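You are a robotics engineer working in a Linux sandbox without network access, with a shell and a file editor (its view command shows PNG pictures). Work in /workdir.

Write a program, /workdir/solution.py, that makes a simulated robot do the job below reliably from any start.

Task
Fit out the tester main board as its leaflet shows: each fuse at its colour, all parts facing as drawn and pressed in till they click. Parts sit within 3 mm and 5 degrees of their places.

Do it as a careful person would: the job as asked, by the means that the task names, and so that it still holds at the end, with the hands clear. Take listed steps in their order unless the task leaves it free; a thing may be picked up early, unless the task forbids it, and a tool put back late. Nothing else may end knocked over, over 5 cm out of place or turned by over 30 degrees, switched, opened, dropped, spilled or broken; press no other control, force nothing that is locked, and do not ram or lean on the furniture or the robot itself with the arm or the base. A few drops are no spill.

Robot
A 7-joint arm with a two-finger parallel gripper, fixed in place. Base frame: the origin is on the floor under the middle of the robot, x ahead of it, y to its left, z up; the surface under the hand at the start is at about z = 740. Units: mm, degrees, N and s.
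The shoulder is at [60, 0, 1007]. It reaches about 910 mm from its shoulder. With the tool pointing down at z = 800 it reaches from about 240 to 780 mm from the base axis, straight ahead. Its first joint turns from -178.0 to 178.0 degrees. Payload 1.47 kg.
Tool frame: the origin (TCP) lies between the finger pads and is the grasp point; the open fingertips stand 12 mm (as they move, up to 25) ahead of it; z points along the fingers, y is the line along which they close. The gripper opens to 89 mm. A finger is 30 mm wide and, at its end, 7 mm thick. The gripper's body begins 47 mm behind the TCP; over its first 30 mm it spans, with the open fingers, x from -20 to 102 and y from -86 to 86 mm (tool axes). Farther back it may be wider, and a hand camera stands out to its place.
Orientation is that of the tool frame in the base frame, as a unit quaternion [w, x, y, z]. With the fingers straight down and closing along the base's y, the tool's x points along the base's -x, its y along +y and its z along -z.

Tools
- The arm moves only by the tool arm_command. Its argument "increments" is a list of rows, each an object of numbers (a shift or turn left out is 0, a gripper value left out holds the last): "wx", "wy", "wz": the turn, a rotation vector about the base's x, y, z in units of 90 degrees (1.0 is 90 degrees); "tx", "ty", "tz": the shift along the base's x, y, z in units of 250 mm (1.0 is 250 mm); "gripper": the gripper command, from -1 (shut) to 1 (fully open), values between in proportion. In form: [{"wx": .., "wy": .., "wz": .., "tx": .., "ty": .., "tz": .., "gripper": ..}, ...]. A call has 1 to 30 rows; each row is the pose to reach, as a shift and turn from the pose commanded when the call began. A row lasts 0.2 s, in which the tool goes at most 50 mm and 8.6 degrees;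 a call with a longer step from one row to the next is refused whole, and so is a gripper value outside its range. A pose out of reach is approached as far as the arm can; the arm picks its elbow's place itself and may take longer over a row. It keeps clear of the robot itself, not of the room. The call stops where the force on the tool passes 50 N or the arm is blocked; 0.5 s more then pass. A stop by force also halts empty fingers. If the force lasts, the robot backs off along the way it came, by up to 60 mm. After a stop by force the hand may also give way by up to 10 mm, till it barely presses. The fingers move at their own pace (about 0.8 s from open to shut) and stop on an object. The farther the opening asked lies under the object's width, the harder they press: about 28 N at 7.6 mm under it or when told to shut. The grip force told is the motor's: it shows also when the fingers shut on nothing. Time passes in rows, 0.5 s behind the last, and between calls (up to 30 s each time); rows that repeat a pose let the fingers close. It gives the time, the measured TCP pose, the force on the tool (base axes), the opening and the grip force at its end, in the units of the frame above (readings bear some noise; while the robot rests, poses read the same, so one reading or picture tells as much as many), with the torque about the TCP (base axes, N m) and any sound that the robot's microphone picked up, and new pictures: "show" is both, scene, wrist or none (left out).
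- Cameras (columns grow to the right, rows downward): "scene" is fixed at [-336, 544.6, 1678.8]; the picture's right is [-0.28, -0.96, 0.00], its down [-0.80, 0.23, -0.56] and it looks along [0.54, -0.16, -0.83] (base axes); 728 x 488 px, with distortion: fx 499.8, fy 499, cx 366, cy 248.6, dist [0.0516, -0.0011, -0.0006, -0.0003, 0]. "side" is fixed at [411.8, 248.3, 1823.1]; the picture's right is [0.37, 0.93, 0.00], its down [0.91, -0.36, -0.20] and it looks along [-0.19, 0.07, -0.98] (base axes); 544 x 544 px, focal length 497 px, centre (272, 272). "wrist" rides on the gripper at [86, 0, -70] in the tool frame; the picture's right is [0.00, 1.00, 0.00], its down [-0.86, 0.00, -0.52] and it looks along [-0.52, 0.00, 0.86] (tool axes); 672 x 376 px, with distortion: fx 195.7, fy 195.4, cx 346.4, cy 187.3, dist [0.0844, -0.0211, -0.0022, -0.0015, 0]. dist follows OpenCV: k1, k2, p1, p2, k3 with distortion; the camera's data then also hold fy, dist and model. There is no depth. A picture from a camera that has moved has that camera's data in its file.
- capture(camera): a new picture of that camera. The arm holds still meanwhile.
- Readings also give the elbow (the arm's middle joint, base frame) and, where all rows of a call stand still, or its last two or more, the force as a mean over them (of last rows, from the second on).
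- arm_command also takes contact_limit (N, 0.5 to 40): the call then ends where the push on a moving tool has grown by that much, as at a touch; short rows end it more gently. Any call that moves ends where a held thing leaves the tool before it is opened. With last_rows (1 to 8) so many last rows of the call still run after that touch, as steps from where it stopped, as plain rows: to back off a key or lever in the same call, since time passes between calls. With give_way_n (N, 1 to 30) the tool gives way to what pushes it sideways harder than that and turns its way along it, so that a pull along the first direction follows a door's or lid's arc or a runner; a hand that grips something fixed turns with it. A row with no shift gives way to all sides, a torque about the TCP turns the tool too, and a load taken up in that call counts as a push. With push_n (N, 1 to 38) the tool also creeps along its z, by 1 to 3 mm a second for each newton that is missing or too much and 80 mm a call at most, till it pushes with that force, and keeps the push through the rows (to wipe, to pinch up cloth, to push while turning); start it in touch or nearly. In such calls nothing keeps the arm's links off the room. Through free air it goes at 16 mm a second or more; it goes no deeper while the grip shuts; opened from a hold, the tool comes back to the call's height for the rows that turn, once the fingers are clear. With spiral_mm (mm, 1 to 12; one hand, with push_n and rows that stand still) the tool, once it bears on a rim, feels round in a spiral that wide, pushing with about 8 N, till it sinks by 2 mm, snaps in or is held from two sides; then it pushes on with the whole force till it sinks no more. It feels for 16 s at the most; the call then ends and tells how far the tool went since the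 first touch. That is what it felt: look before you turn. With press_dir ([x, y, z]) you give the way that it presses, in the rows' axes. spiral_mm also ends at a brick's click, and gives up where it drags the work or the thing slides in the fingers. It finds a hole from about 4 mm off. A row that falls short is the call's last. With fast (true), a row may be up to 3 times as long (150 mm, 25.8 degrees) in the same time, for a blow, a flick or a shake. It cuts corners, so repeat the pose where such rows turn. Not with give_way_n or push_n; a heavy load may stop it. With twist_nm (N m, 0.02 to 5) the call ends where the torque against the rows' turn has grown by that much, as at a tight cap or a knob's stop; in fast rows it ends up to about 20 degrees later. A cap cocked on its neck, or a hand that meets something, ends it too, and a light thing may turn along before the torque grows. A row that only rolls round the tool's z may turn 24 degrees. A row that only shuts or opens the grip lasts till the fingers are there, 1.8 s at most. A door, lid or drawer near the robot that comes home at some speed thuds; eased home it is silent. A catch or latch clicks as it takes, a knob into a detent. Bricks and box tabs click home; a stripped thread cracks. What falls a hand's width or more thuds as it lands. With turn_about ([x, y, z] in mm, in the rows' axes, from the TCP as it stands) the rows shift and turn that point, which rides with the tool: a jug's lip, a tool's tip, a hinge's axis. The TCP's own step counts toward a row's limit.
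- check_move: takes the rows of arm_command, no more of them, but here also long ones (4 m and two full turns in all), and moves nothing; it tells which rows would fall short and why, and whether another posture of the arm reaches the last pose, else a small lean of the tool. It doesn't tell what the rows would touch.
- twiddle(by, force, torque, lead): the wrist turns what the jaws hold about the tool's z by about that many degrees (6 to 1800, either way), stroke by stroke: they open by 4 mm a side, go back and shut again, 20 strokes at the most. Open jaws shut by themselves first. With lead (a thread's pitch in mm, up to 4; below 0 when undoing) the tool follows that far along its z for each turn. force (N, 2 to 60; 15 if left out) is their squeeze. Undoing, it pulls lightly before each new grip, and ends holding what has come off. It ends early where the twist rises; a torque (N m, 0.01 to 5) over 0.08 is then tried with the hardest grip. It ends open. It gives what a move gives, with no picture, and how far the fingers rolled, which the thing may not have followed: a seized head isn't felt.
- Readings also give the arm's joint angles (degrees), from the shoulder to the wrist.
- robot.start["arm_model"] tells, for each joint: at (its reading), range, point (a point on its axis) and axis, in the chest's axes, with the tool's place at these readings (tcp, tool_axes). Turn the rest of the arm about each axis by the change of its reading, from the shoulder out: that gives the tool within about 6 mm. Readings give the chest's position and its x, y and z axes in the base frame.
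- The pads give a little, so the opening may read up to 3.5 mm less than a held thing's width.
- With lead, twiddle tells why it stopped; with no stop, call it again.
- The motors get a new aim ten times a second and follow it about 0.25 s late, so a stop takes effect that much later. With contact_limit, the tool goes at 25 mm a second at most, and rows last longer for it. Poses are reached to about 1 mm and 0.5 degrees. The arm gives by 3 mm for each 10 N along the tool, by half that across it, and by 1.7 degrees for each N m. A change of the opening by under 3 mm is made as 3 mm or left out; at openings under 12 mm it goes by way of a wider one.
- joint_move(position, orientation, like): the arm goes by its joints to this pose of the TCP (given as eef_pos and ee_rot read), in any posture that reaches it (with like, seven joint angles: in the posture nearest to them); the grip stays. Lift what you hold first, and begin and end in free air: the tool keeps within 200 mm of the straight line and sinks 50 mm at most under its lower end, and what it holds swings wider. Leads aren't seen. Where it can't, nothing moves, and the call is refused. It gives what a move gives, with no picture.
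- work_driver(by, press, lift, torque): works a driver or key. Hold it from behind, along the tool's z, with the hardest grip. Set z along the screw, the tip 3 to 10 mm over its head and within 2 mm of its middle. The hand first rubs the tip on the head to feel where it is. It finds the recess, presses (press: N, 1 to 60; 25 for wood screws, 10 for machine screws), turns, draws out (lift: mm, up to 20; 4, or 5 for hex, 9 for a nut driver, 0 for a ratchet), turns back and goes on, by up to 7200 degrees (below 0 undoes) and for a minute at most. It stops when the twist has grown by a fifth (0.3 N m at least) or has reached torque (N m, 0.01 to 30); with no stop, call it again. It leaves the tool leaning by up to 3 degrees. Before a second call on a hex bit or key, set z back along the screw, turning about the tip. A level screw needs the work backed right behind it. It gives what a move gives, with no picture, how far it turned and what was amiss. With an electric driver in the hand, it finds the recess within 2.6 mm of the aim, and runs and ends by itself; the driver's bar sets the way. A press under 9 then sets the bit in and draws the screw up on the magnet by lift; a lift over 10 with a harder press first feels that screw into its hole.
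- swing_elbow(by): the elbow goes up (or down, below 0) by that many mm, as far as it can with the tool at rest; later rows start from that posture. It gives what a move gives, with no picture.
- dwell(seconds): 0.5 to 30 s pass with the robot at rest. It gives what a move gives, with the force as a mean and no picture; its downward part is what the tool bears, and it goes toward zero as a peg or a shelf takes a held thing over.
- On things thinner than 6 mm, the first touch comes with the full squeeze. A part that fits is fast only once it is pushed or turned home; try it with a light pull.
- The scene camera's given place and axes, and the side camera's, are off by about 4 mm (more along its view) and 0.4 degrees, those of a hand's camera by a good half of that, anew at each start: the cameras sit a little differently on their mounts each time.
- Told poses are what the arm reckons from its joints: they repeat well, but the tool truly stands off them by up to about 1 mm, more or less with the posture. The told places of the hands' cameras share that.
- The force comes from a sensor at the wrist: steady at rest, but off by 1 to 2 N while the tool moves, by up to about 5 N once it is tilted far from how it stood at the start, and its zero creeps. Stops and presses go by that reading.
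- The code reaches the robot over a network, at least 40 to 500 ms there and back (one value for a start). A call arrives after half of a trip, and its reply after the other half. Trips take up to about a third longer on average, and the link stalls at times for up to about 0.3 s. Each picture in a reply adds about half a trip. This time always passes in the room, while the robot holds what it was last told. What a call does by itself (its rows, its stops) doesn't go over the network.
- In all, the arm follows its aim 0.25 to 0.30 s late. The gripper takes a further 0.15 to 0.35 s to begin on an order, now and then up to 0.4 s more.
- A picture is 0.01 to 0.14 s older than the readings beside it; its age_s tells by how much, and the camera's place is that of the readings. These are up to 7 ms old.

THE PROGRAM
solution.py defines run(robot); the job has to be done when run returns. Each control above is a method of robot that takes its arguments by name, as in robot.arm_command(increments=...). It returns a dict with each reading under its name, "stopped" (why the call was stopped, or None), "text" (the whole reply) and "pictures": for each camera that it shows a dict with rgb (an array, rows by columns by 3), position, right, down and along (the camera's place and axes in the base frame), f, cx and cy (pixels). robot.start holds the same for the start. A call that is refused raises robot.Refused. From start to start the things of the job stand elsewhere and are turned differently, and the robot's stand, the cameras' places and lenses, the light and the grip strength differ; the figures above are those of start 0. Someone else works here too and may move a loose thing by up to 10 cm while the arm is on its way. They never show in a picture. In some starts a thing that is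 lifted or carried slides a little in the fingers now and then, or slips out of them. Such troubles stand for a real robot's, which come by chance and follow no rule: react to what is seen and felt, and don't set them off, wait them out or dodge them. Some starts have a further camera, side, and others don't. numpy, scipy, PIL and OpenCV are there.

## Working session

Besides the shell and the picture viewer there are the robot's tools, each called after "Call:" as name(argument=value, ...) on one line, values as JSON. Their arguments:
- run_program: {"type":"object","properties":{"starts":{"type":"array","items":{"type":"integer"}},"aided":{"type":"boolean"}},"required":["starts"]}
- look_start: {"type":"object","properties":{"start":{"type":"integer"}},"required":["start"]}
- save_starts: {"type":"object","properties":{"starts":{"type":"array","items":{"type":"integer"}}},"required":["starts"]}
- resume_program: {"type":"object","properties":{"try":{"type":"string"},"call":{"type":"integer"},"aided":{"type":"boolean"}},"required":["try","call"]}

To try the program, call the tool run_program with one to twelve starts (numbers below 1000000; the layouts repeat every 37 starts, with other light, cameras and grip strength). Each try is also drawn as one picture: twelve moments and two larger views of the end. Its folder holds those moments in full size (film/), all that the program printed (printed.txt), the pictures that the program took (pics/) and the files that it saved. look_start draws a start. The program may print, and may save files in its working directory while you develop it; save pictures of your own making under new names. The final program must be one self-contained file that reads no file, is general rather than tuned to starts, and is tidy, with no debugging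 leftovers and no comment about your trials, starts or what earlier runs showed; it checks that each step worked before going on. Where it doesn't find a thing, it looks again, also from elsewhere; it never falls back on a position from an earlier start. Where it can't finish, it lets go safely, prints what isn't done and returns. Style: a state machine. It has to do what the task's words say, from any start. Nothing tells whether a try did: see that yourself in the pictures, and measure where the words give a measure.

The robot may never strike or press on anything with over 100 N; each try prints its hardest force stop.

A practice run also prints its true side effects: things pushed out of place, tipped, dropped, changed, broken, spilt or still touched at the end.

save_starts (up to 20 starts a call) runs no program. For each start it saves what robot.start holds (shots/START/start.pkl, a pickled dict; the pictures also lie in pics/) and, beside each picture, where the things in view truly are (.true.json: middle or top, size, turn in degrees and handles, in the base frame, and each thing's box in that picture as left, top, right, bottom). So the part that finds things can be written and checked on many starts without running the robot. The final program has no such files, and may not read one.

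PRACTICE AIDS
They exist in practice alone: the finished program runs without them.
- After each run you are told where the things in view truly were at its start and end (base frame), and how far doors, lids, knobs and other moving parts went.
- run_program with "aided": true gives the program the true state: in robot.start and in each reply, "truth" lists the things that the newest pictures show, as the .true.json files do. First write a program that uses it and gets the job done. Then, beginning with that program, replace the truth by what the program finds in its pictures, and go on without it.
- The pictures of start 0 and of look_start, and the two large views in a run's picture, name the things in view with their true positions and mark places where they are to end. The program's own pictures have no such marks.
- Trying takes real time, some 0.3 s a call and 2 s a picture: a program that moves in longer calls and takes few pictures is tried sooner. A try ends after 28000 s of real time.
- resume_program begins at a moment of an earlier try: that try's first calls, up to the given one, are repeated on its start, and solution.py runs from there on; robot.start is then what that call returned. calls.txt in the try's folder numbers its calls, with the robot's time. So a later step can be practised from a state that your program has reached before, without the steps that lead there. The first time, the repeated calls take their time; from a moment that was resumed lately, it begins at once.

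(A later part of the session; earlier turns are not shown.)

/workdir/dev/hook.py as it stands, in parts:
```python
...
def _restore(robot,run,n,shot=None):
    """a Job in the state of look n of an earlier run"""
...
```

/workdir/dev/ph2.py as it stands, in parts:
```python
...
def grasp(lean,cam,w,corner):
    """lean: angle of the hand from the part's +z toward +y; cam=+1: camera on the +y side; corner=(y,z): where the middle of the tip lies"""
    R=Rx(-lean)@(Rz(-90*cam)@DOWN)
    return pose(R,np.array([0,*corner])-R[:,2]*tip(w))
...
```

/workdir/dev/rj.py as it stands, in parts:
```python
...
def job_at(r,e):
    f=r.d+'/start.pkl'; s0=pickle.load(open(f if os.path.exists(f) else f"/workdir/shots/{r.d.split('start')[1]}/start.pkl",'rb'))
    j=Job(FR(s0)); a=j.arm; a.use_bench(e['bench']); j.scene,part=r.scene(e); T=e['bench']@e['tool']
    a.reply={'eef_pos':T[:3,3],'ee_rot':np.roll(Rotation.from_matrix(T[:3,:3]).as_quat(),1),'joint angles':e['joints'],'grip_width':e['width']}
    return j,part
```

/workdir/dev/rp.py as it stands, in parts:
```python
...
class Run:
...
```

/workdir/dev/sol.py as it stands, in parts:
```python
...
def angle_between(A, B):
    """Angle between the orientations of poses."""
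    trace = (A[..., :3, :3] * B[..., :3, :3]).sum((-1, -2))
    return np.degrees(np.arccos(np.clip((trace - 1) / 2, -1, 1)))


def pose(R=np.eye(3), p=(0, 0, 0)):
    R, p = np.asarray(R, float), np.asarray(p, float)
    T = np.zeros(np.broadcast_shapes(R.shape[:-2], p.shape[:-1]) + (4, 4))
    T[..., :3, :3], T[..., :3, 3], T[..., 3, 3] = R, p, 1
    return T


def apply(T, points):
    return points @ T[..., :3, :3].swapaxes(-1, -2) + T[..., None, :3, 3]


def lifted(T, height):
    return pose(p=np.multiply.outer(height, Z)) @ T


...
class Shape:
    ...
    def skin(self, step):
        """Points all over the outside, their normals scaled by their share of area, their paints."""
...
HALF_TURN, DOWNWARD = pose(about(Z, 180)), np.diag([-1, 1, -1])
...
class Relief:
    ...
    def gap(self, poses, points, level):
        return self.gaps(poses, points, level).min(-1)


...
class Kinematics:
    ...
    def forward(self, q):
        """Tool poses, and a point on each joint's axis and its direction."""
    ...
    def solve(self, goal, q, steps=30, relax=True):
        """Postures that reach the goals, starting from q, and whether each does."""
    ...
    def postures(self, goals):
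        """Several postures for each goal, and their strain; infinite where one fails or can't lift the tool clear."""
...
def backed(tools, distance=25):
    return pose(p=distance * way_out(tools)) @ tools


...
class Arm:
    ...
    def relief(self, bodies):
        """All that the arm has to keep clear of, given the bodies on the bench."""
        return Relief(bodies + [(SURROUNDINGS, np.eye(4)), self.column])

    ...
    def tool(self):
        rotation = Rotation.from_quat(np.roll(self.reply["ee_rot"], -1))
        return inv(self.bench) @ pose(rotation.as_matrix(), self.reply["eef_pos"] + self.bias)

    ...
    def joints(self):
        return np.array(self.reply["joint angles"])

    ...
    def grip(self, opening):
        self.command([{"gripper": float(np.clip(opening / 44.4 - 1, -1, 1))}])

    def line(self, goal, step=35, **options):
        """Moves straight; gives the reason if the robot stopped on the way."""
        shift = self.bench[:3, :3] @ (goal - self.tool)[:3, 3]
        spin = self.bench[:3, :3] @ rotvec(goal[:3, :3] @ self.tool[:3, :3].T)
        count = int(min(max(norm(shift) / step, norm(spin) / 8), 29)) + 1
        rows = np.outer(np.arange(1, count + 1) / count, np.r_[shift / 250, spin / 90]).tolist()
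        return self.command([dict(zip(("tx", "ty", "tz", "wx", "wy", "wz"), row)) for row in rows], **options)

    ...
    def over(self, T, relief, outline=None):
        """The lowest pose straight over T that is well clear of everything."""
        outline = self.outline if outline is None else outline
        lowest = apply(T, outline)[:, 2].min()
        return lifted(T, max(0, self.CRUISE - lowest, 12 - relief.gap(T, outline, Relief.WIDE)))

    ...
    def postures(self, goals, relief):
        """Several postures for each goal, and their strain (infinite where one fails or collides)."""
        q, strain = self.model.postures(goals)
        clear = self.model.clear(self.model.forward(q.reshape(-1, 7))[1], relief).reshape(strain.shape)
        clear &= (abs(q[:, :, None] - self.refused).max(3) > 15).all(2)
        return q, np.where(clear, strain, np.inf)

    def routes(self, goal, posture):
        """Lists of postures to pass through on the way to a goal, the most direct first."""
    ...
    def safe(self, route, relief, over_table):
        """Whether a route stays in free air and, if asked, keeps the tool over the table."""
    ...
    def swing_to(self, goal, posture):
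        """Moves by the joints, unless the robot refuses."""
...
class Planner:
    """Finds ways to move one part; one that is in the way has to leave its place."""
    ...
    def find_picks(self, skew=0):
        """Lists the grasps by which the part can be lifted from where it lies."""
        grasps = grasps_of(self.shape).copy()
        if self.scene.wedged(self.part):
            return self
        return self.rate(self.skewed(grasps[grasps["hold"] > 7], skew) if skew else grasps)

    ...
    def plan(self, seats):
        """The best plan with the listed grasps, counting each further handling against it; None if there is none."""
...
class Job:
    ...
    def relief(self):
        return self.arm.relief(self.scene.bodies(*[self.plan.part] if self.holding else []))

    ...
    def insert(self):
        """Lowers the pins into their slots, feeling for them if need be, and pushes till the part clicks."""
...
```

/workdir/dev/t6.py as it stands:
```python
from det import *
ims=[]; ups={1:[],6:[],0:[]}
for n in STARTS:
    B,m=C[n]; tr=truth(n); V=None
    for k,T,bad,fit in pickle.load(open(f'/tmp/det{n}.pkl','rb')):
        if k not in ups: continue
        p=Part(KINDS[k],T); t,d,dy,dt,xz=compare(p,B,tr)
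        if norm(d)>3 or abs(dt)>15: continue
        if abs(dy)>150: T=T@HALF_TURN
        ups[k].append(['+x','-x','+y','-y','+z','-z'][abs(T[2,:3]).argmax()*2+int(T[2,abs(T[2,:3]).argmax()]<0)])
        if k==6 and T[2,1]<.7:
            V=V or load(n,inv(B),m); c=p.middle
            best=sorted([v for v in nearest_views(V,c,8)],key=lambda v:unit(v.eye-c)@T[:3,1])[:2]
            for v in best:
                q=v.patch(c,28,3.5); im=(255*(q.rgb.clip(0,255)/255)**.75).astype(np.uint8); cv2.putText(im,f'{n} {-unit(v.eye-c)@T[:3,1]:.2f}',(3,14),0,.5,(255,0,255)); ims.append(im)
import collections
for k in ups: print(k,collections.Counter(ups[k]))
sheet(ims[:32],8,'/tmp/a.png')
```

```bash
cd /workdir/dev; export OMP_NUM_THREADS=1 OPENBLAS_NUM_THREADS=1; grep -n -A14 "^\[1285s\]" ../runs/028_start51/log.txt | cut -c1-220; grep -n -A14 "^\[1340s\]" ../runs/028_start51/log.txt | cut -c1-220; python3 rp.py f 028_start51 92 93 94 95
```

```text
121:[1285s] PLAN yellow fuse [-355,-115,-11] up[0.0,1.0,0.1] x h7 +14 49>-37 s-6.3 IN 4 cpu2
122-  confirm 84 True [-0.3,-0.4,-0.2] q [4.3,4.3] a 815
123-  TROUBLE stopped on the way [-114,6.2,65] w 29.10 the force on the tool passed its limit at 50 N (the readings are from after the stop); the [62,5,-24,148,-78,46,55]
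124-  ease left 5.61 [-0.3,0.1,5.6] F [1.4,-1.4,0.5] stopped in row 5: the force on the tool chang
125-  EXAMINE [-355,-115,-10.5] [85, 86, 87] cpu3 dropped []
126-    [0.4,-0.2,0.7,0.8,-0.8,-0.2] yellow fuse [-355,-116,-9.9] [-0,1,0] q 4.42 l 3697
127-  EXAMINE [4,-20,14.7] [88, 89, 90] cpu0 dropped []
128-[1340s] PLAN yellow fuse [-355,-116,-10] up[-0.0,1.0,0.0] x h7 +14 50>-37 s-6.3 IN 4 cpu2
129-  confirm 91 True [-0.5,0.3,0.4] q [4.3,4.3] a 815
130-  swing True [24,-21,-37,164,-135,5,-61] [23,-21,-35,164,-135,4,-60] ['heard: pop']
131-  inhand 92 [0.2,0.4,0.2,0,-0,-0] c 1.46 e 0.59 a 816 w 29.10 [3.3,3.3,3.9]
132-  push False 8 from [-0.7,0.1,13.5] to [-0.7,1.3,12.7,-0.2,0.1,0.2] 4s Fmax [-1.2,-1.7,11] 
133-  SPIRAL False  from [-0.7,1.3,12.7] to [1.1,-1.3,-0.8,2.3,0.4,-0.6] 6s Fmax   it sank and bears again, or is h
134-  push False 30 from [1.1,-1.3,-0.8] to [1.4,1.7,-2.8,2.3,0.4,-0.6] 11s Fmax [-0.5,-2.1,26.2] 
135-  PRESS False 32 from [0.2,0.1,8.5] to [-0.4,0.2,-5.6,0,0,0] 9s Fmax [-0.3,0.1,0.1] 
128:[1340s] PLAN yellow fuse [-355,-116,-10] up[-0.0,1.0,0.0] x h7 +14 50>-37 s-6.3 IN 4 cpu2
129-  confirm 91 True [-0.5,0.3,0.4] q [4.3,4.3] a 815
130-  swing True [24,-21,-37,164,-135,5,-61] [23,-21,-35,164,-135,4,-60] ['heard: pop']
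131-  inhand 92 [0.2,0.4,0.2,0,-0,-0] c 1.46 e 0.59 a 816 w 29.10 [3.3,3.3,3.9]
132-  push False 8 from [-0.7,0.1,13.5] to [-0.7,1.3,12.7,-0.2,0.1,0.2] 4s Fmax [-1.2,-1.7,11] 
133-  SPIRAL False  from [-0.7,1.3,12.7] to [1.1,-1.3,-0.8,2.3,0.4,-0.6] 6s Fmax   it sank and bears again, or is h
134-  push False 30 from [1.1,-1.3,-0.8] to [1.4,1.7,-2.8,2.3,0.4,-0.6] 11s Fmax [-0.5,-2.1,26.2] 
135-  PRESS False 32 from [0.2,0.1,8.5] to [-0.4,0.2,-5.6,0,0,0] 9s Fmax [-0.3,0.1,0.1] 
136-  swing True [-5,-1,-0,142,-8,47,-29] [12,-1,-17,142,-8,47,-29] []
137-  EXAMINE [4,-20,19.1] [93, 94, 95] cpu1 dropped [('yellow fuse', [8.0, -21.0, 23.0], np.float64(-1.1))]
138-    new yellow fuse [4.4,-5.2,4] [-0,0.1,1] q 2.55 l 1152
139-[1428s] PLAN yellow fuse [4,-5,4] up[-0.0,0.1,1.0] x h7 +14 -4>0 s0.9 IN 4 cpu0
140-  confirm 96 False [0,0,0] q [-0.1,-0.1] a 9
141-  EXAMINE [4.4,-5.2,4] [97, 98, 99] cpu1 dropped [('yellow fuse', [4.0, -5.0, 4.0], np.float64(2.0))]
142-SURVEY 19 parts 17 cpu6 missing [] mount [0.2,-0.5,-2.6,0,0.1,0.1]
```

View /tmp/a.png

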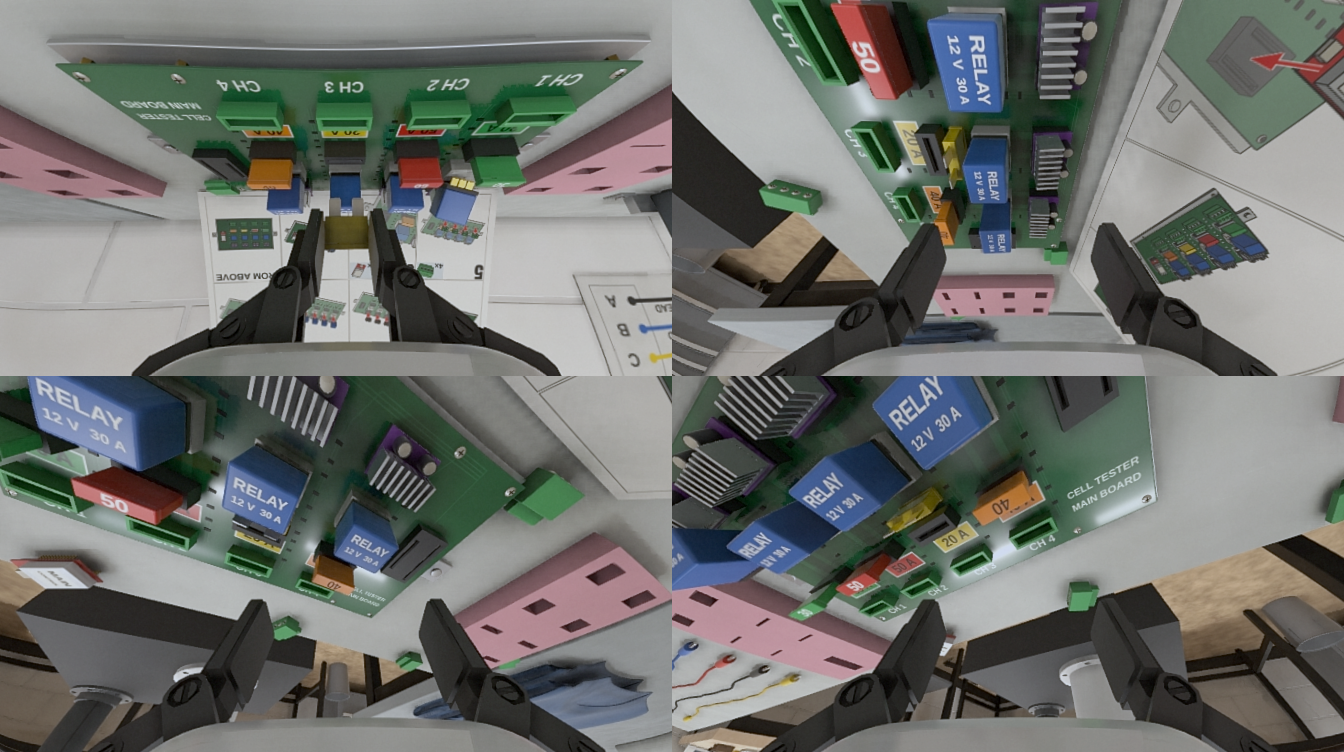

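```bash
cd /workdir/runs/028_start51; ls; head -5 calls.txt | cut -c1-300; awk '{ if ($0 ~ /12[89][0-9]\.|13[0-7][0-9]\./) print }' calls.txt | cut -c1-260 | head -50
```

```text
calls.txt
events.pkl
film
film.png
log.txt
pics
printed.txt
solution.py
start.pkl
1 2.2 s arm_command
2 4.8 s joint_move
3 5.0 s capture
4 7.3 s joint_move
5 7.4 s capture
649 1281.2 s arm_command
650 1283.5 s arm_command
651 1284.8 s arm_command
652 1288.2 s arm_command
653 1289.5 s joint_move
654 1289.8 s capture
655 1292.3 s arm_command
656 1294.1 s arm_command
657 1295.6 s arm_command
658 1297.4 s arm_command
659 1298.7 s arm_command
660 1301.5 s joint_move
661 1303.5 s joint_move
662 1304.8 s arm_command
663 1308.3 s joint_move
664 1310.7 s arm_command
665 1312.8 s arm_command
666 1314.2 s arm_command
667 1315.9 s arm_command
668 1317.2 s arm_command
669 1318.9 s arm_command
670 1320.7 s joint_move
671 1321.0 s capture
672 1322.7 s joint_move
673 1324.3 s joint_move
674 1324.6 s capture
675 1326.5 s joint_move
676 1326.8 s capture
677 1333.4 s arm_command
678 1335.7 s joint_move
679 1336.0 s capture
680 1337.9 s joint_move
681 1338.3 s capture
682 1340.3 s joint_move
683 1340.7 s capture
684 1345.4 s arm_command
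685 1346.5 s arm_command
686 1349.0 s joint_move
687 1352.0 s joint_move
688 1352.3 s capture
689 1354.8 s arm_command
690 1356.7 s arm_command
691 1358.9 s arm_command
692 1360.8 s arm_command
693 1362.1 s arm_command
694 1364.9 s joint_move
695 1369.7 s joint_move
696 1370.0 s capture
697 1371.8 s arm_command
698 1373.3 s arm_command
```

```bash
cd /workdir/dev; export OMP_NUM_THREADS=1 OPENBLAS_NUM_THREADS=1; cat rj.py; cat build.py; cat det.py | head -40; cat ed.py
```

```text
"""offline Job from an event of a run"""
from rp import *
import os
class FR:
    Refused=KeyError
    def __init__(s,start): s.start=start
def job_at(r,e):
    f=r.d+'/start.pkl'; s0=pickle.load(open(f if os.path.exists(f) else f"/workdir/shots/{r.d.split('start')[1]}/start.pkl",'rb'))
    j=Job(FR(s0)); a=j.arm; a.use_bench(e['bench']); j.scene,part=r.scene(e); T=e['bench']@e['tool']
    a.reply={'eef_pos':T[:3,3],'ee_rot':np.roll(Rotation.from_matrix(T[:3,:3]).as_quat(),1),'joint angles':e['joints'],'grip_width':e['width']}
    return j,part
import glob,sys,os
os.chdir('/workdir')
s=''.join(open(f).read() for f in sorted(glob.glob('src/*.py'))).rstrip()+'\n'
open('dev/sol.py','w').write(s)
if '-f' in sys.argv: open('solution.py','w').write(s)
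if '-d' in sys.argv: open('solution.py','w').write(s+open('dev/hook.py').read()+(sys.argv[-1] if sys.argv[-1]!='-d' else '')+'\n')
from cal import *
from crops import sheet
C=pickle.load(open('/workdir/dev/cal.pkl','rb'))
import types
def mkpart(k,T): return Part(k,types.SimpleNamespace(pose=T),[])
def setup(n):
    B,m=C[n]; V=load(n,inv(B),m); sc=Scene(); sc.foams=[(S,slide_to_fit(V,S,T,14)) for S,T in sc.foams]
    return B,V,sc
def overlay(p,shape,T,k=2):
    im=cv2.resize((255*(p.rgb.clip(0,255)/255)**.75).astype(np.uint8),None,fx=k,fy=k,interpolation=cv2.INTER_CUBIC)
    sh=shape.sharp.copy(); shape.sharp[:]=True; P=p.edges(shape,T,1.5,2,p.depth)[0]; shape.sharp[:]=sh
    for q in p.project(P): cv2.circle(im,tuple(np.round(((q+.5)*k-.5)*16).astype(int)),9,(255,0,255),-1,cv2.LINE_AA,4)
    return im
def compare(part,B,tr):
    T=B@part.pose; c=apply(T,part.shape.middle[None])[0]; key=part.kind.name.split()
    ts=[t for t in tr if all(k in t['name'] for k in key)]
    if not ts: return None
    t=min(ts,key=lambda t:norm(c-t['centre'])); yaw=np.degrees(np.arctan2(T[1,0],T[0,0])); tilt=np.degrees(np.arccos(T[2,2])); per=180 if part.kind.reversible else 360
    return t,c-t['centre'],(yaw-t['yaw']+per/2)%per-per/2,tilt-t['tilt'],T[2,0]
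def report(sc,B,n,only_bad=False):
    tr=truth(n); used=[]
    for part in sc.parts:
        r=compare(part,B,tr); s=''; bad=False
        if r:
            t,d,dy,dt,xz=r; bad=norm(d)>2.5 or abs(dt)>5 or abs(dy)>5 and abs(xz)<.9; s=f"d {d.round(1)} yaw {dy:.0f} tilt {dt:.0f}/{t['tilt']} xz {xz:.1f}"+(' BAD' if bad else '')
            if norm(d)<12: used.append(t)
        part.bad=bad
        if bad or not r or not only_bad: print(f' {n} {part.kind.name:14s} {part.middle.round().astype(int)} c {part.fit.colours:.1f} e {part.fit.edges:.2f} a {part.fit.area:.0f} l {part.fit.lead:.0f}',s)
    for t in tr:
        if t not in used: print(f' {n} MISSED',t['name'],apply(inv(B),np.array([t['centre']]))[0].round(),t['tilt'])
if __name__=='__main__':
    for n in map(int,sys.argv[2:]):
        t=time.time(); B,V,sc=setup(n); t1=time.time(); sc.discover(V); print(n,'time',round(t1-t,1),round(time.time()-t1,1))
        report(sc,B,n,sys.argv[1]=='b')
        pickle.dump([(KINDS.index(p.kind),p.pose,p.bad,p.fit.quality) for p in sc.parts],open(f'/tmp/det{n}.pkl','wb'))
        pickle.dump([T for _,T in sc.foams],open(f'/tmp/foam{n}.pkl','wb')); ims=[]
        for part in sc.parts: ims+=[overlay(p,part.shape,part.pose)[26:226,26:226] for p in (sc.patches(V,part.middle,part)*2)[:2]]
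        sheet(ims,8,f'/tmp/det{n}.png')
import os; os.chdir('/workdir')
def sub(f,a,b,n=1):
    f=f if '/' in f else next('src/'+x for x in os.listdir('src') if x.startswith(f)); s=open(f).read(); assert a in s,(f,a); open(f,'w').write(s.replace(a,b,n))
def block(f,start,end,new):
    f=f if '/' in f else next('src/'+x for x in os.listdir('src') if x.startswith(f)); s=open(f).read(); a=s.index(start); b=s.index(end,a+1) if end else len(s); open(f,'w').write(s[:a]+new+s[b:])
```

```bash
cd /workdir/dev; export OMP_NUM_THREADS=1 OPENBLAS_NUM_THREADS=1; cat > /tmp/q1.py <<'E'
import sys; sys.path.insert(0,'/workdir/dev')
from rj import *
np.set_printoptions(precision=1,suppress=True,linewidth=160)
r=Run('028_start51')
i=next(i for i,e in enumerate(r.E) if e['tag']=='look' and e['n']==84); e=r.E[i]
j,part=job_at(r,e); a=j.arm
g=e['grasp']; goal=e['goal']
print(a.joints, a.tool[:3,3])
pl=Planner(a,j.scene,part).find_picks().plan([part.kind.seats[0]])
print(pl.pick_posture,pl.place_posture,pl.score, angle_between(pl.grasp['pose'],g['pose']))
a.reply['grip_width']=29.1; a.load=apply(inv(g['pose']),part.shape.skin(4.5)[0]); j.plan=pl; j.holding=True
rel=j.relief()
G=a.over(backed(goal@g['pose']),rel); print('goal',G[:3,3])
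T=a.over(backed(part.pose@g['pose']),rel); q,ok=a.model.solve(T,a.joints[None],12,False); print(q,ok)
B=e['bench']@T; a.reply.update({'eef_pos':B[:3,3],'ee_rot':np.roll(Rotation.from_matrix(B[:3,:3]).as_quat(),1),'joint angles':q[0]})
(nearest,),ok=a.model.solve(G,pl.place_posture[None],12,False)
for route in a.routes(G,nearest):
    s=a.safe(route,rel,True)
    if s: break
print(route)
stops=np.r_[a.joints[None],route]
for A,Bq in zip(stops,stops[1:]):
    Q=np.linspace(A,Bq,13); Ts=a.model.forward(Q)[0]
    for qq,T in zip(Q,Ts): print(qq.round(),T[:3,3].round(),apply(T,a.outline)[:,2].min().round(),rel.gap(T,a.outline,3).round())
T=a.model.forward(np.array([[62,5,-24,148,-78,46,55.]]))[0][0]; print(T, apply(T,a.outline)[:,2].min(),rel.gap(T,a.outline,0))
E
python3 /tmp/q1.py 2>&1 | tail -50
```

```text
[ 81.   50.6 -22.   74.4  -5.8 101.6 150.8] [-375.6 -115.4   74.8]
[ 52.3  17.4   2.8 133.4   2.3  26.6 -37.1] [ 52.3  17.5   2.7 132.6   4.5  28.6 -69. ] -0.555840424111977 180.0
goal [  4.  -43.5  87.2]
[[ 81.1  50.2 -22.1  74.8  -5.9 101.4 150.8]] [ True]
[[  78.6   13.2  -15.1  137.8  -51.9   71.2   71. ]
 [  26.3  -23.   -40.4  165.1 -130.1    6.   -67.9]]
[ 81.  50. -22.  75.  -6. 101. 151.] [-376. -115.   76.] 48.0 62.0
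[ 81.  47. -21.  80. -10.  99. 144.] [-358. -104.   80.] 51.0 48.0
[ 81.  44. -21.  85. -14.  96. 137.] [-340.  -95.   84.] 54.0 49.0
[ 80.  41. -20.  91. -17.  94. 131.] [-322.  -86.   88.] 56.0 50.0
[ 80.  38. -20.  96. -21.  91. 124.] [-304.  -80.   90.] 58.0 52.0
[ 80.  35. -19. 101. -25.  89. 118.] [-287.  -74.   92.] 59.0 53.0
[ 80.  32. -19. 106. -29.  86. 111.] [-271.  -71.   94.] 59.0 53.0
[ 80.  29. -18. 112. -33.  84. 104.] [-255.  -68.   94.] 59.0 53.0
[ 79.  26. -17. 117. -37.  81.  98.] [-240.  -67.   94.] 58.0 52.0
[ 79.  22. -17. 122. -40.  79.  91.] [-226.  -68.   92.] 57.0 51.0
[ 79.  19. -16. 127. -44.  76.  84.] [-212.  -70.   90.] 54.0 48.0
[ 79.  16. -16. 133. -48.  74.  78.] [-199.  -74.   86.] 49.0 43.0
[ 79.  13. -15. 138. -52.  71.  71.] [-186.  -79.   82.] 43.0 37.0
[ 79.  13. -15. 138. -52.  71.  71.] [-186.  -79.   82.] 43.0 37.0
[ 74.  10. -17. 140. -58.  66.  59.] [-172.  -45.   86.] 50.0 44.0
[ 70.   7. -19. 142. -65.  60.  48.] [-155.  -17.   90.] 55.0 14.0
[ 66.   4. -21. 145. -71.  55.  36.] [-136.    6.   94.] 57.0 13.0
[ 61.   1. -24. 147. -78.  49.  25.] [-115.   23.   97.] 59.0 15.0
[ 57.  -2. -26. 149. -84.  44.  13.] [-94.  33.  98.] 60.0 18.0
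[ 52.  -5. -28. 151. -91.  39.   2.] [-74.  38.  99.] 60.0 19.0
[ 48.  -8. -30. 154. -98.  33. -10.] [-54.  36.  99.] 59.0 19.0
[  44.  -11.  -32.  156. -104.   28.  -22.] [-37.  29.  97.] 58.0 18.0
[  39.  -14.  -34.  158. -111.   22.  -33.] [-22.  17.  95.] 56.0 11.0
[  35.  -17.  -36.  161. -117.   17.  -45.] [-10.   0.  93.] 53.0 9.0
[  31.  -20.  -38.  163. -124.   11.  -56.] [ -1. -20.  90.] 51.0 6.0
[  26.  -23.  -40.  165. -130.    6.  -68.] [  4. -44.  87.] 48.0 33.0
[[  -0.8    0.4    0.5 -116. ]
 [   0.6    0.5    0.6    6.4]
 [   0.     0.8   -0.7   64.2]
 [   0.     0.     0.     1. ]] 26.393112470905976 -17.856884
```

```bash
cd /workdir/runs; grep -h "refused" 028*/log.txt | cut -c1-280 | sort | uniq -c | sort -rn | head -5; grep -H "swing False" 028*/log.txt | sed 's/028_start//; s/.log.txt: *swing False//' | cut -c1-120 | head -70; grep -H "stopped on the way\|swing True.*heard" 0*/log.txt | cut -c1-220
```

```text
     29   refused it found no way there; nothing moved
37 [41,15,4,126,57,56,49] [61,-1,9,150,81,41,-134] []
37 [93,21,-27,123,-22,82,152] [56,-3,12,148,-40,59,-39] []
37 [46,-4,8,150,-122,5,-51] [116,32,-18,104,-19,86,150] []
37 [46,-4,8,150,-122,5,-51] [90,4,3,145,-67,53,64] []
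37 [46,-4,8,150,-122,5,-51] [90,4,3,145,-67,53,64] []
37 [68,-5,-15,150,-121,6,-53] [90,6,-17,143,-44,67,149] []
39 [10,33,15,103,42,74,-134] [53,-9,-1,156,74,31,61] []
39 [35,4,10,139,-130,1,-50] [100,12,-8,136,-52,64,144] []
39 [35,4,10,139,-130,1,-50] [66,-3,4,152,-96,33,55] []
39 [35,4,10,139,-130,1,-50] [66,-3,4,152,-96,33,55] []
41 [50,4,2,141,-118,5,-56] [64,-9,15,161,-88,40,142] []
42 [44,-1,18,147,9,12,82] [79,3,-2,142,128,-1,53] []
42 [27,7,30,137,-143,19,149] [80,-3,0,148,99,-3,85] []
42 [56,-6,11,150,38,9,83] [80,-3,0,148,99,-3,85] []
42 [72,-3,-11,147,58,26,27] [80,-3,0,148,99,-3,85] []
42 [72,-7,-11,148,50,28,34] [80,-3,0,148,99,-3,85] []
42 [72,-12,-13,147,42,32,42] [80,-3,0,148,99,-3,85] []
42 [66,-3,-5,147,57,28,27] [80,-3,0,148,99,-3,85] []
42 [66,-7,-6,147,50,30,33] [80,-3,0,148,99,-3,85] []
42 [66,-11,-7,146,43,34,40] [80,-3,0,148,99,-3,85] []
43 [32,6,-2,141,-110,22,-47] [60,23,-14,114,-23,76,147] []
43 [6,1,2,144,-115,6,-58] [57,10,3,138,-66,57,141] []
43 [60,20,-20,125,-33,76,149] [24,-16,3,164,-74,31,-58] []
47 [108,38,-15,99,-27,93,148] [86,11,2,128,-33,60,-43] []
47 [82,12,1,135,-112,32,141] [86,19,2,117,-27,70,-32] []
47 [64,5,-3,141,-103,9,-65] [105,39,-4,91,-33,87,144] []
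47 [52,3,5,143,-139,12,-33] [60,6,23,140,-137,10,141] []
48 [109,45,-14,87,-25,98,148] [73,-10,5,157,-65,25,-71] []
48 [72,7,-1,136,-38,62,-38] [54,37,-15,97,-26,87,148] []
012_start0/log.txt:  TROUBLE stopped on the way [-50.4,-75.,103.2] w 88.80 the arm was blocked (arm near the robot's body); the commanded pose is now the measured on [8.,-22.,79.,163.,10.,-9.,18.]
015_start5/log.txt:  TROUBLE stopped on the way [-27.8,47,88] w 0.00 the held thing left the tool; the commanded pose is now the measured one [48,35,14,91,-10,56,-126]
015_start7/log.txt:  TROUBLE stopped on the way [96,-35,95] w 0.00 the held thing left the tool; the commanded pose is now the measured one [25,9,11,127,-7,45,-68]
015_start7/log.txt:  TROUBLE stopped on the way [182,-112,87] w 0.00 the held thing left the tool; the commanded pose is now the measured one [-2,12,13,126,24,60,-136]
015_start7/log.txt:  TROUBLE stopped on the way [-356,48,85] w 0.00 the held thing left the tool; the commanded pose is now the measured one [78,44,1,74,-1,62,43]
015_start7/log.txt:  TROUBLE stopped on the way [-204,-4.2,96] w 0.00 the held thing left the tool; the commanded pose is now the measured one [68,20,1,112,-1,48,-36]
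015_start7/log.txt:  TROUBLE stopped on the way [-195,-1.5,112] w 0.00 the force on the tool passed its limit at 50 N (the readings are from after the stop); the [64,17,4,113,2,48,-25]
015_start7/log.txt:  TROUBLE stopped on the way [-211,18.9,94] w 0.00 the held thing left the tool; the commanded pose is now the measured one [70,24,-1,106,-1,50,-40]
015_start7/log.txt:  TROUBLE stopped on the way [-211,9,109] w 0.00 the force on the tool passed its limit at 50 N (the readings are from after the stop); the [67,20,2,110,0,47,-29]
015_start7/log.txt:  TROUBLE stopped on the way [-173,10.9,97] w 0.00 the held thing left the tool; the commanded pose is now the measured one [66,19,-0,113,-2,46,-25]
015_start7/log.txt:  TROUBLE stopped on the way [-206,10,109] w 0.00 the force on the tool passed its limit at 50 N (the readings are from after the stop); the [65,20,3,109,2,49,-23]
015_start7/log.txt:  TROUBLE stopped on the way [-102,22.7,94] w 0.00 the held thing left the tool; the commanded pose is now the measured one [60,19,-0,113,-6,48,6]
015_start7/log.txt:  TROUBLE stopped on the way [-225,98,94] w 0.00 the held thing left the tool; the commanded pose is now the measured one [72,36,-2,88,-11,53,25]
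015_start7/log.txt:  TROUBLE stopped on the way [-240,110,94] w 0.00 the held thing left the tool; the commanded pose is now the measured one [74,41,-3,79,-12,58,25]
015_start7/log.txt:  TROUBLE stopped on the way [-243,110,149] w 0.00 the held thing left the tool; the commanded pose is now the measured one [73,46,-3,60,-8,78,22]
015_start7/log.txt:  TROUBLE stopped on the way [-213,93,108] w 0.00 the held thing left the tool; the commanded pose is now the measured one [70,33,-2,91,-9,52,28]
015_start8/log.txt:  TROUBLE stopped on the way [214,39,86] w 0.00 the held thing left the tool; the commanded pose is now the measured one [33,11,0,128,-4,35,28]
015_start8/log.txt:  TROUBLE stopped on the way [-204,-158,83] w 0.00 the held thing left the tool; the commanded pose is now the measured one [110,14,-3,124,-32,62,24]
015_start8/log.txt:  TROUBLE stopped on the way [-327,140,81] w 0.00 the held thing left the tool; the commanded pose is now the measured one [72,53,8,64,14,52,-68]
015_start8/log.txt:  TROUBLE stopped on the way [-185,-95,79] w 21.40 the held thing left the tool; the commanded pose is now the measured one [93,17,1,119,-22,58,-45]
028_start39/log.txt:  TROUBLE stopped on the way [369,-52,80] w 0.00 the held thing left the tool; the commanded pose is now the measured one [10,25,-0,105,1,55,9]
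028_start42/log.txt:  TROUBLE stopped on the way [-46,3.3,103] w 0.00 the held thing left the tool; the commanded pose is now the measured one [62,30,-1,93,1,64,2]
028_start51/log.txt:  TROUBLE stopped on the way [-114,6.2,65] w 29.10 the force on the tool passed its limit at 50 N (the readings are from after the stop); the [62,5,-24,148,-78,46,55]
028_start51/log.txt:  swing True [24,-21,-37,164,-135,5,-61] [23,-21,-35,164,-135,4,-60] ['heard: pop']
```

```bash
cd /workdir; cat > /tmp/t7.py <<'E'
def run(robot):
    j=_restore(robot,'028_start51',91); a=j.arm
    print(a.model.limits.tolist(), a.model.shoulder)
    a.line(lifted(a.tool,80)); a.grip(30)
    def go(q,tag=''):
        q=np.array(q,float); T=a.model.forward(q[None])[0][0]; q0=a.joints; t=a.reply['time']
        try: r=a.swing_to(T,q)
        except Trouble: r='STOP '+a.reply['stopped'][:40]
        print(tag,r,q0.round().astype(int).tolist(),a.joints.round().astype(int).tolist(),a.tool[:3,3].round(),'dq',abs(q-q0).max().round(),'t',round(a.reply['time']-t,1),[l for l in a.reply['text'].split('\n') if l.startswith('heard')])
    def at(q,dz=0,p=None):
        q=np.array(q,float)[None]; T=a.model.forward(q)[0][0]
        if p is not None: T[:3,3]=p
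        return a.model.solve(lifted(T,dz),q,20,False)[0][0]
    b=[60,0,0,110,0,70,0]
    for j7 in (0,10,40,100,0,-100,100,-40,152,-39): go(b[:6]+[j7],'j7')
    go([30,0,0,110,0,70,-39],'j1'); go([90,0,0,110,0,70,-39],'j1')
    A,B=[56,-3,12,148,-40,59,-39],[93,21,-27,123,-22,82,152]
    for dz in (150,100,50,0):
        go(at(A,dz),f'A{dz}'); go(at(B,dz),f'B{dz}')
    A,B=[79,13,-15,138,-52,71,71],[24,-21,-37,164,-135,5,-61]
    for dz in (150,100,50,20):
        go(at(A,dz),f'C{dz}'); go(at(B,dz),f'D{dz}')
    go(b); q=a.postures(pose(DOWNWARD,(-165,19,50))[None],a.relief([]))
    q=q[0][0][q[1][0].argmin()]; go(at(q,60)); go(q,'low'); go(at(q,0,(120,19,50)),'through')
E
python3 dev/build.py -d "$(cat /tmp/t7.py)"
```

```text
(no output)
```

Call:
resume_program(try="028_start51", call=688)

```text
start 51: the program ran to its end; ended at 1460 s after 35 calls; force stops 2, the hardest at 50 N; side effects: none; picture: runs/032_start51/film.png
truly, at the start (base frame, mm): load module middle [296.0, -300.0, 754.0], turned 57.0 degrees; load module middle [297.0, -198.0, 754.0], turned -10.0 degrees; load module middle [298.0, -144.0, 754.0], turned 46.0 degrees; load module middle [563.0, -266.0, 754.0], turned -103.0 degrees; blue relay middle [338.0, 124.0, 760.0], turned -86.0 degrees; blue relay middle [549.0, 261.0, 751.0], turned 6.0 degrees; blue relay middle [352.0, -14.0, 765.0], turned -177.0 degrees; blue relay middle [315.0, 370.0, 751.0], turned 117.0 degrees; green blade fuse middle [383.0, 243.0, 765.0], turned -90.0 degrees; red blade fuse middle [420.0, 307.0, 765.0], turned -90.0 degrees; yellow blade fuse middle [497.0, 195.0, 744.0], turned -38.0 degrees; orange blade fuse middle [583.0, 349.0, 744.0], turned 167.0 degrees;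 green terminal block middle [361.0, -352.0, 747.0], turned -122.0 degrees; green terminal block middle [272.0, -46.0, 747.0], turned 153.0 degrees; green terminal block middle [519.0, -141.0, 747.0], turned 93.0 degrees; green terminal block middle [280.0, -238.0, 747.0], turned 4.0 degrees
truly, at the end (base frame, mm): load module middle [497.0, 72.0, 772.0], turned -91.0 degrees; load module middle [534.0, 108.0, 759.0], turned -127.0 degrees; load module middle [493.0, -40.0, 770.0], turned -90.0 degrees; load module middle [494.0, 17.0, 770.0], turned -89.0 degrees; blue relay middle [454.0, 16.0, 778.0], turned -90.0 degrees; blue relay middle [455.0, -39.0, 778.0], turned -90.0 degrees; blue relay middle [467.0, 104.0, 776.0], turned 0.0 degrees; blue relay middle [454.0, 69.0, 780.0], turned -90.0 degrees; green blade fuse middle [415.0, 129.0, 773.0], turned -90.0 degrees; red blade fuse middle [415.0, 73.0, 773.0], turned -90.0 degrees; yellow blade fuse middle [319.0, 375.0, 744.0], turned 180.0 degrees; orange blade fuse middle [415.0, -40.0, 773.0], turned 90.0 degrees; green terminal block middle [361.0, -352.0, 747.0], turned -122.0 degrees; green terminal block middle [272.0, -46.0, 747.0], turned 153.0 degrees; green terminal block middle [519.0, -141.0, 747.0], turned 93.0 degrees; green terminal block middle [280.0, -238.0, 747.0], turned 4.0 degrees
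136.  254.] dq 191.0 t 4.6 []
j1 True [45, 0, 15, 110, 0, 70, -39] [29, 0, 1, 110, 0, 70, -39] [-221.   38.  255.] dq 15.0 t 2.0 []
j1 True [29, 0, 1, 110, 0, 70, -39] [57, 0, 33, 110, 0, 70, -39] [-460. -377.  255.] dq 61.0 t 2.0 []
A150 True [57, 0, 33, 110, 0, 70, -39] [54, -21, 15, 138, -29, 79, -58] [-217. -158.  230.] dq 29.0 t 1.5 []
B150 True [54, -21, 15, 138, -29, 79, -58] [90, 6, -22, 114, -27, 104, 147] [-226. -148.  238.] dq 205.0 t 5.7 []
A100 True [90, 6, -22, 114, -27, 104, 147] [56, -16, 14, 143, -32, 73, -52] [-216. -158.  179.] dq 199.0 t 4.8 []
B100 True [56, -16, 14, 143, -32, 73, -52] [92, 10, -24, 118, -26, 97, 150] [-227. -148.  188.] dq 201.0 t 4.8 []
A50 True [92, 10, -24, 118, -26, 97, 150] [56, -10, 13, 146, -35, 66, -46] [-216. -158.  130.] dq 195.0 t 4.7 []
B50 True [56, -10, 13, 146, -35, 66, -46] [95, 15, -28, 121, -24, 89, 150] [-227. -148.  138.] dq 197.0 t 4.7 []
A0 True [95, 15, -28, 121, -24, 89, 150] [56, -3, 12, 148, -40, 59, -39] [-216. -158.   80.] dq 189.0 t 4.6 []
B0 True [56, -3, 12, 148, -40, 59, -39] [91, 21, -25, 122, -22, 82, 152] [-227. -148.   88.] dq 191.0 t 4.7 []
C150 True [91, 21, -25, 122, -22, 82, 152] [79, -6, -12, 133, -50, 90, 56] [-188.  -82.  231.] dq 96.0 t 2.7 []
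D150 True [79, -6, -12, 133, -50, 90, 56] [-81, -50, 27, 158, -130, -10, -70] [ 292. -127.  253.] dq 159.0 t 4.8 []
C100 True [-81, -50, 27, 158, -130, -10, -70] [71, -1, -5, 136, -50, 84, 60] [-188.  -81.  182.] dq 161.0 t 4.2 []
D100 False [71, -1, -5, 136, -50, 84, 60] [71, -1, -5, 136, -50, 84, 60] [-188.  -81.  182.] dq 135.0 t 0.0 []
C50 True [71, -1, -5, 136, -50, 84, 60] [70, 5, -5, 138, -52, 78, 66] [-188.  -82.  131.] dq 10.0 t 1.2 []
D50 True [70, 5, -5, 138, -52, 78, 66] [-30, -29, 11, 164, -114, -10, -77] [ 41. -36. 133.] dq 145.0 t 3.7 []
C20 True [-30, -29, 11, 164, -114, -10, -77] [76, 10, -12, 138, -52, 74, 69] [-189.  -82.  102.] dq 146.0 t 3.8 []
D20 True [76, 10, -12, 138, -52, 74, 69] [8, -23, -24, 165, -124, 0, -72] [  7. -45. 104.] dq 142.0 t 3.7 []
 True [8, -23, -24, 165, -124, 0, -72] [48, 0, 12, 110, 0, 70, 0] [-393. -136.  254.] dq 124.0 t 4.1 []
 True [48, 0, 12, 110, 0, 70, 0] [29, 2, -4, 133, 0, 45, -65] [-165.   19.  111.] dq 65.0 t 3.1 []
low True [29, 2, -4, 133, 0, 45, -65] [29, 10, -4, 136, 1, 35, -66] [-165.   19.   50.] dq 10.0 t 1.1 []
through STOP the force on the tool passed its limit a [29, 10, -4, 136, 1, 35, -66] [22, 7, -7, 137, 1, 36, -77] [-85.  42.  60.] dq 41.0 t 1.3 ['heard: pop, pop']
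```

```bash
cd /workdir; cat > /tmp/t7.py <<'E'
def run(robot):
    print(robot.start['joint angles'],robot.start['eef_pos'],robot.start['text'][:300])
E
python3 dev/build.py -d "$(cat /tmp/t7.py)"
```

```text
(no output)
```

Call:
resume_program(try="028_start51", call=694)

```text
start 51: the program ran to its end; ended at 1365 s after 0 calls; force stops 0; side effects: tb fuse2 is still touched; picture: runs/033_start51/film.png
truly, at the start (base frame, mm): load module middle [296.0, -300.0, 754.0], turned 57.0 degrees; load module middle [297.0, -198.0, 754.0], turned -10.0 degrees; load module middle [298.0, -144.0, 754.0], turned 46.0 degrees; load module middle [563.0, -266.0, 754.0], turned -103.0 degrees; blue relay middle [338.0, 124.0, 760.0], turned -86.0 degrees; blue relay middle [549.0, 261.0, 751.0], turned 6.0 degrees; blue relay middle [352.0, -14.0, 765.0], turned -177.0 degrees; blue relay middle [315.0, 370.0, 751.0], turned 117.0 degrees; green blade fuse middle [383.0, 243.0, 765.0], turned -90.0 degrees; red blade fuse middle [420.0, 307.0, 765.0], turned -90.0 degrees; yellow blade fuse middle [497.0, 195.0, 744.0], turned -38.0 degrees; orange blade fuse middle [583.0, 349.0, 744.0], turned 167.0 degrees; green terminal block middle [361.0, -352.0, 747.0], turned -122.0 degrees; green terminal block middle [272.0, -46.0, 747.0], turned 153.0 degrees; green terminal block middle [519.0, -141.0, 747.0], turned 93.0 degrees; green terminal block middle [280.0, -238.0, 747.0], turned 4.0 degrees
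truly, at the end (base frame, mm): load module middle [493.0, 73.0, 770.0], turned -90.0 degrees; load module middle [492.0, 128.0, 770.0], turned -91.0 degrees; load module middle [493.0, -40.0, 770.0], turned -90.0 degrees; load module middle [494.0, 17.0, 770.0], turned -89.0 degrees; blue relay middle [454.0, 16.0, 778.0], turned -90.0 degrees; blue relay middle [455.0, -39.0, 778.0], turned -90.0 degrees; blue relay middle [461.0, 123.0, 784.0], turned -93.0 degrees; blue relay middle [455.0, 72.0, 778.0], turned -90.0 degrees; green blade fuse middle [415.0, 129.0, 773.0], turned -90.0 degrees; red blade fuse middle [415.0, 73.0, 773.0], turned -90.0 degrees; yellow blade fuse middle [369.0, 183.0, 818.0], turned -74.0 degrees; orange blade fuse middle [415.0, -40.0, 773.0], turned 90.0 degrees; green terminal block middle [361.0, -352.0, 747.0], turned -122.0 degrees; green terminal block middle [272.0, -46.0, 747.0], turned 153.0 degrees; green terminal block middle [519.0, -141.0, 747.0], turned 93.0 degrees; green terminal block middle [280.0, -238.0, 747.0], turned 4.0 degrees
[78.7, 13.5, -14.1, 138.3, -53.6, 71.7, 74.5] [354.2, 206.8, 835.7] time: 1364.9
eef_pos: [354.2, 206.8, 835.7]
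ee_rot: [0.443, 0.841, 0.21, 0.23]
contact_force: [1.2, -1.3, -0.3]
torque: [0.06, 0.1, 0.01]
grip_width: 29.1
grasp_force: 28.0
joint angles: [78.7, 13.5, -14.1, 138.3, -53.6, 71.7, 74.5]
elbow: [95.9, 113.0, 1279.9]
chest position: [-0.1, -0.0, 1007.1]
c
```

```bash
cd /workdir
cat /tmp/t6.py; cat /tmp/t4.py; cat runs/031_start7/printed.txt | cut -c1-150 | head -30
```

```text
def _where(j,p):
    v=j.circle(p.middle,3); j.scene.revise(v,p.middle); p=min(j.scene.parts,key=lambda q:norm(q.middle-p.middle)+99*(q.kind is not p.kind))
    F=j.scene.foams[0][1]; print('part',p.middle.round(1),p.pose[2,:3].round(2),round(p.fit.quality,1),'foam',F[:2,3].round(),rotvec(F[:3,:3]).round(1)); return p
def run(robot):
    import os
    s=os.getcwd().split("_")[-1]; name=('027_' if s=='start7' else '022_')+s; n=22 if s=='start7' else int([l for l in open(f"/workdir/runs/{name}/log.txt") if "confirm" in l][-1].split()[1])
    j=_restore(robot,name,n); a=j.arm; p=j.part; j.scene.confirm(p,a.look()); P=p.pose
    print(p.middle.round(1),(inv(j.scene.foams[0][1])@P)[:3,3].round(1),rotvec((inv(j.scene.foams[0][1])@P)[:3,:3]).round())
    opts=[P@pose(about(Z,y)@DOWNWARD,(0,0,5+finger_tip(29))) for y in (90,-90)]
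    tool=min(opts,key=lambda T:angle_between(T,a.tool)); a.line(lifted(tool,25)); a.grip(42); a.ease_to(tool,4)
    a.reply=robot.dwell(seconds=2); _sh('before',a,tool); print(a.reply['torque'],a.reply.get('mean force'))
    a.grip(0); a.line(lifted(tool,10),4)
    for k in range(8):
        a.reply=robot.dwell(seconds=30); _sh('hang',a,tool); print('   ',a.reply['torque'],a.reply.get('mean force'))
    a.line(tool,3); a.grip(42); a.line(lifted(a.tool,30)); _where(j,p)
def _where(j,p):
    v=j.circle(p.middle,2); pt=j.scene.patches(v,p.middle,p); f=Fit(p.shape,pt,p.pose,FREE); p.pose=f.pose
    print('part',p.middle.round(1),p.pose[2,:3].round(2),round(f.quality,1))
def run(robot):
    j=_restore(robot,'028_start48',23); a=j.arm; p=j.part; g=j.e['grasp']; q0=a.joints; T0=a.tool
    print(p.middle.round(1))
    for rep in range(2):
        tool=p.pose@g['pose']; a.ease_to(tool,4); a.grip(0); a.nudge(np.zeros(3)); z=a.force; _sh('grip',a,tool); print(a.reply['grasp_force'])
        for k in range(8):
            for i in range(6):
                if (a.force-z)[2]<-27 or a.width<5: break
                a.nudge(np.r_[np.clip((a.force-z)[:2]/6,-1,1),2.2])
            _sh('pull',a,tool)
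            a.reply=robot.dwell(seconds=8); _sh('  dwell',a,tool)
            if a.width<5 or (a.tool-tool)[2,3]>14: break
        a.grip(42); a.line(lifted(a.tool,30)); _where(j,p)
        a.grip(42); a.travel(T0,q0,j.relief())
[-298.4  -26.5   11. ] [-43.6  -3.1   6.6] [ 0. -0. 96.]
before [-0.3 -0.1  0.2  0.   0.1  0.2] [0.4 0.1 0. ] 43.6 110 
[0.03, 0.04, -0.01] [0.23, -0.24, -0.01]
hang [ 0.2  0.2 11.4 -0.3 -0.2 -0.2] [0.4 0.8 1.8] 28.7 144 
    [-0.06, -0.18, -0.07] [0.07, -0.25, 6.07]
hang [ 0.2  0.3 10.4 -0.3 -0.3 -0. ] [ 2.2 -0.5 10.1] 29.0 175 
    [0.07, -0.09, -0.01] [0.03, -0.19, 6.54]
hang [ 0.4  0.5  9.1 -0.3 -0.3 -0.2] [ 0.1 -0.   0. ] 0.0 206 
    [0.03, 0.01, -0.01] [0.11, -0.14, 2.08]
hang [ 0.4  0.5  9.1 -0.3 -0.3 -0.2] [ 0.1 -0.   0.1] 0.0 236 
    [0.02, 0.01, -0.01] [0.14, -0.12, -0.03]
hang [ 0.4  0.5  9.1 -0.3 -0.3 -0.2] [ 0.1 -0.   0.1] 0.0 267 
    [0.03, 0.01, 0.0] [0.06, -0.18, 0.02]
hang [ 0.4  0.5  9.1 -0.3 -0.3 -0.2] [ 0.1 -0.1 -0.1] 0.0 297 
    [0.04, 0.0, 0.0] [-0.02, -0.13, -0.1]
hang [ 0.4  0.5  9.1 -0.3 -0.3 -0.2] [ 0.1 -0.1  0. ] 0.0 328 
    [0.02, -0.01, -0.01] [-0.01, -0.07, -0.13]
hang [ 0.4  0.5  9.1 -0.3 -0.3 -0.2] [ 0.1  0.1 -0.3] 0.0 359 
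    [0.01, 0.01, -0.01] [0.03, -0.07, -0.11]
part [-320.4  -33.2   10.8] [-0.01 -0.01  1.  ] 4.3 foam [-277.  -31.] [ 0.   0.  -1.2]
```

```bash
cd /workdir; sed -i 's/range(8)/range(4)/' /tmp/t6.py; python3 dev/build.py -d "$(cat /tmp/t6.py)"
```

```text
(no output)
```

Call:
resume_program(try="022_start1", call=43)

```text
start 1: the program ran to its end; ended at 226 s after 22 calls; force stops 0; side effects: none; picture: runs/034_start1/film.png
truly, at the start (base frame, mm): load module middle [697.0, 373.0, 754.0], turned 45.0 degrees; load module middle [547.0, 410.0, 754.0], turned -148.0 degrees; load module middle [672.0, 245.0, 754.0], turned 60.0 degrees; load module middle [359.0, 380.0, 754.0], turned -124.0 degrees; blue relay middle [327.0, 783.0, 751.0], turned 78.0 degrees; blue relay middle [105.0, 677.0, 751.0], turned 135.0 degrees; blue relay middle [250.0, 495.0, 751.0], turned -10.0 degrees; blue relay middle [317.0, 633.0, 760.0], turned 172.0 degrees; green blade fuse middle [194.0, 531.0, 744.0], turned -30.0 degrees; red blade fuse middle [71.0, 651.0, 744.0], turned -45.0 degrees; yellow blade fuse middle [231.0, 646.0, 765.0], turned -45.0 degrees; orange blade fuse middle [172.0, 661.0, 765.0], turned -128.0 degrees; green terminal block middle [551.0, 169.0, 747.0], turned 85.0 degrees; green terminal block middle [465.0, 519.0, 768.0], turned 38.0 degrees; green terminal block middle [389.0, 316.0, 747.0], turned 162.0 degrees; green terminal block middle [496.0, 389.0, 759.0], turned 142.0 degrees
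truly, at the end (base frame, mm): load module middle [697.0, 373.0, 754.0], turned 45.0 degrees; load module middle [547.0, 410.0, 754.0], turned -148.0 degrees; load module middle [672.0, 245.0, 754.0], turned 60.0 degrees; load module middle [359.0, 380.0, 754.0], turned -124.0 degrees; blue relay middle [327.0, 783.0, 751.0], turned 78.0 degrees; blue relay middle [105.0, 677.0, 751.0], turned 135.0 degrees; blue relay middle [250.0, 495.0, 751.0], turned -10.0 degrees; blue relay middle [316.0, 637.0, 757.0], turned 131.0 degrees; green blade fuse middle [198.0, 526.0, 744.0], turned -38.0 degrees; red blade fuse middle [71.0, 651.0, 744.0], turned -45.0 degrees; yellow blade fuse middle [250.0, 635.0, 765.0], turned -47.0 degrees; orange blade fuse middle [191.0, 650.0, 769.0], turned -129.0 degrees; green terminal block middle [551.0, 169.0, 747.0], turned 85.0 degrees; green terminal block middle [465.0, 519.0, 768.0], turned 38.0 degrees; green terminal block middle [389.0, 316.0, 747.0], turned 162.0 degrees; green terminal block middle [496.0, 389.0, 759.0], turned 142.0 degrees
[-275.2  -45.7   10.8] [-20.3 -22.1   6.4] [  0.   1. -83.]
before [-0.2  0.1  0.3  0.   0.  -0.2] [-0.2  0.1  0.2] 42.9 90 
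[-0.03, -0.02, 0.01] [-0.04, 0.19, 0.2]
hang [-0.  -0.2  9.6 -0.   0.1  0.3] [0.1 0.4 0.1] 0.0 124 
    [-0.04, 0.03, 0.01] [0.27, -0.01, 0.38]
hang [-0.  -0.2  9.6 -0.   0.1  0.3] [-0.1  0.4  0.1] 0.0 154 
    [-0.06, 0.02, 0.01] [0.23, 0.3, 0.09]
hang [-0.  -0.2  9.6 -0.   0.1  0.3] [-0.1  0.4  0.1] 0.0 185 
    [-0.07, 0.03, 0.01] [0.17, 0.36, 0.1]
hang [-0.  -0.2  9.6 -0.   0.1  0.3] [-0.1  0.4  0.1] 0.0 215 
    [-0.06, 0.02, 0.01] [0.12, 0.35, 0.08]
part [-254.9  -40.4   14.3] [-0.01 -0.    1.  ] 4.2 foam [-234.  -18.] [ 0.   0.  -0.9]
```

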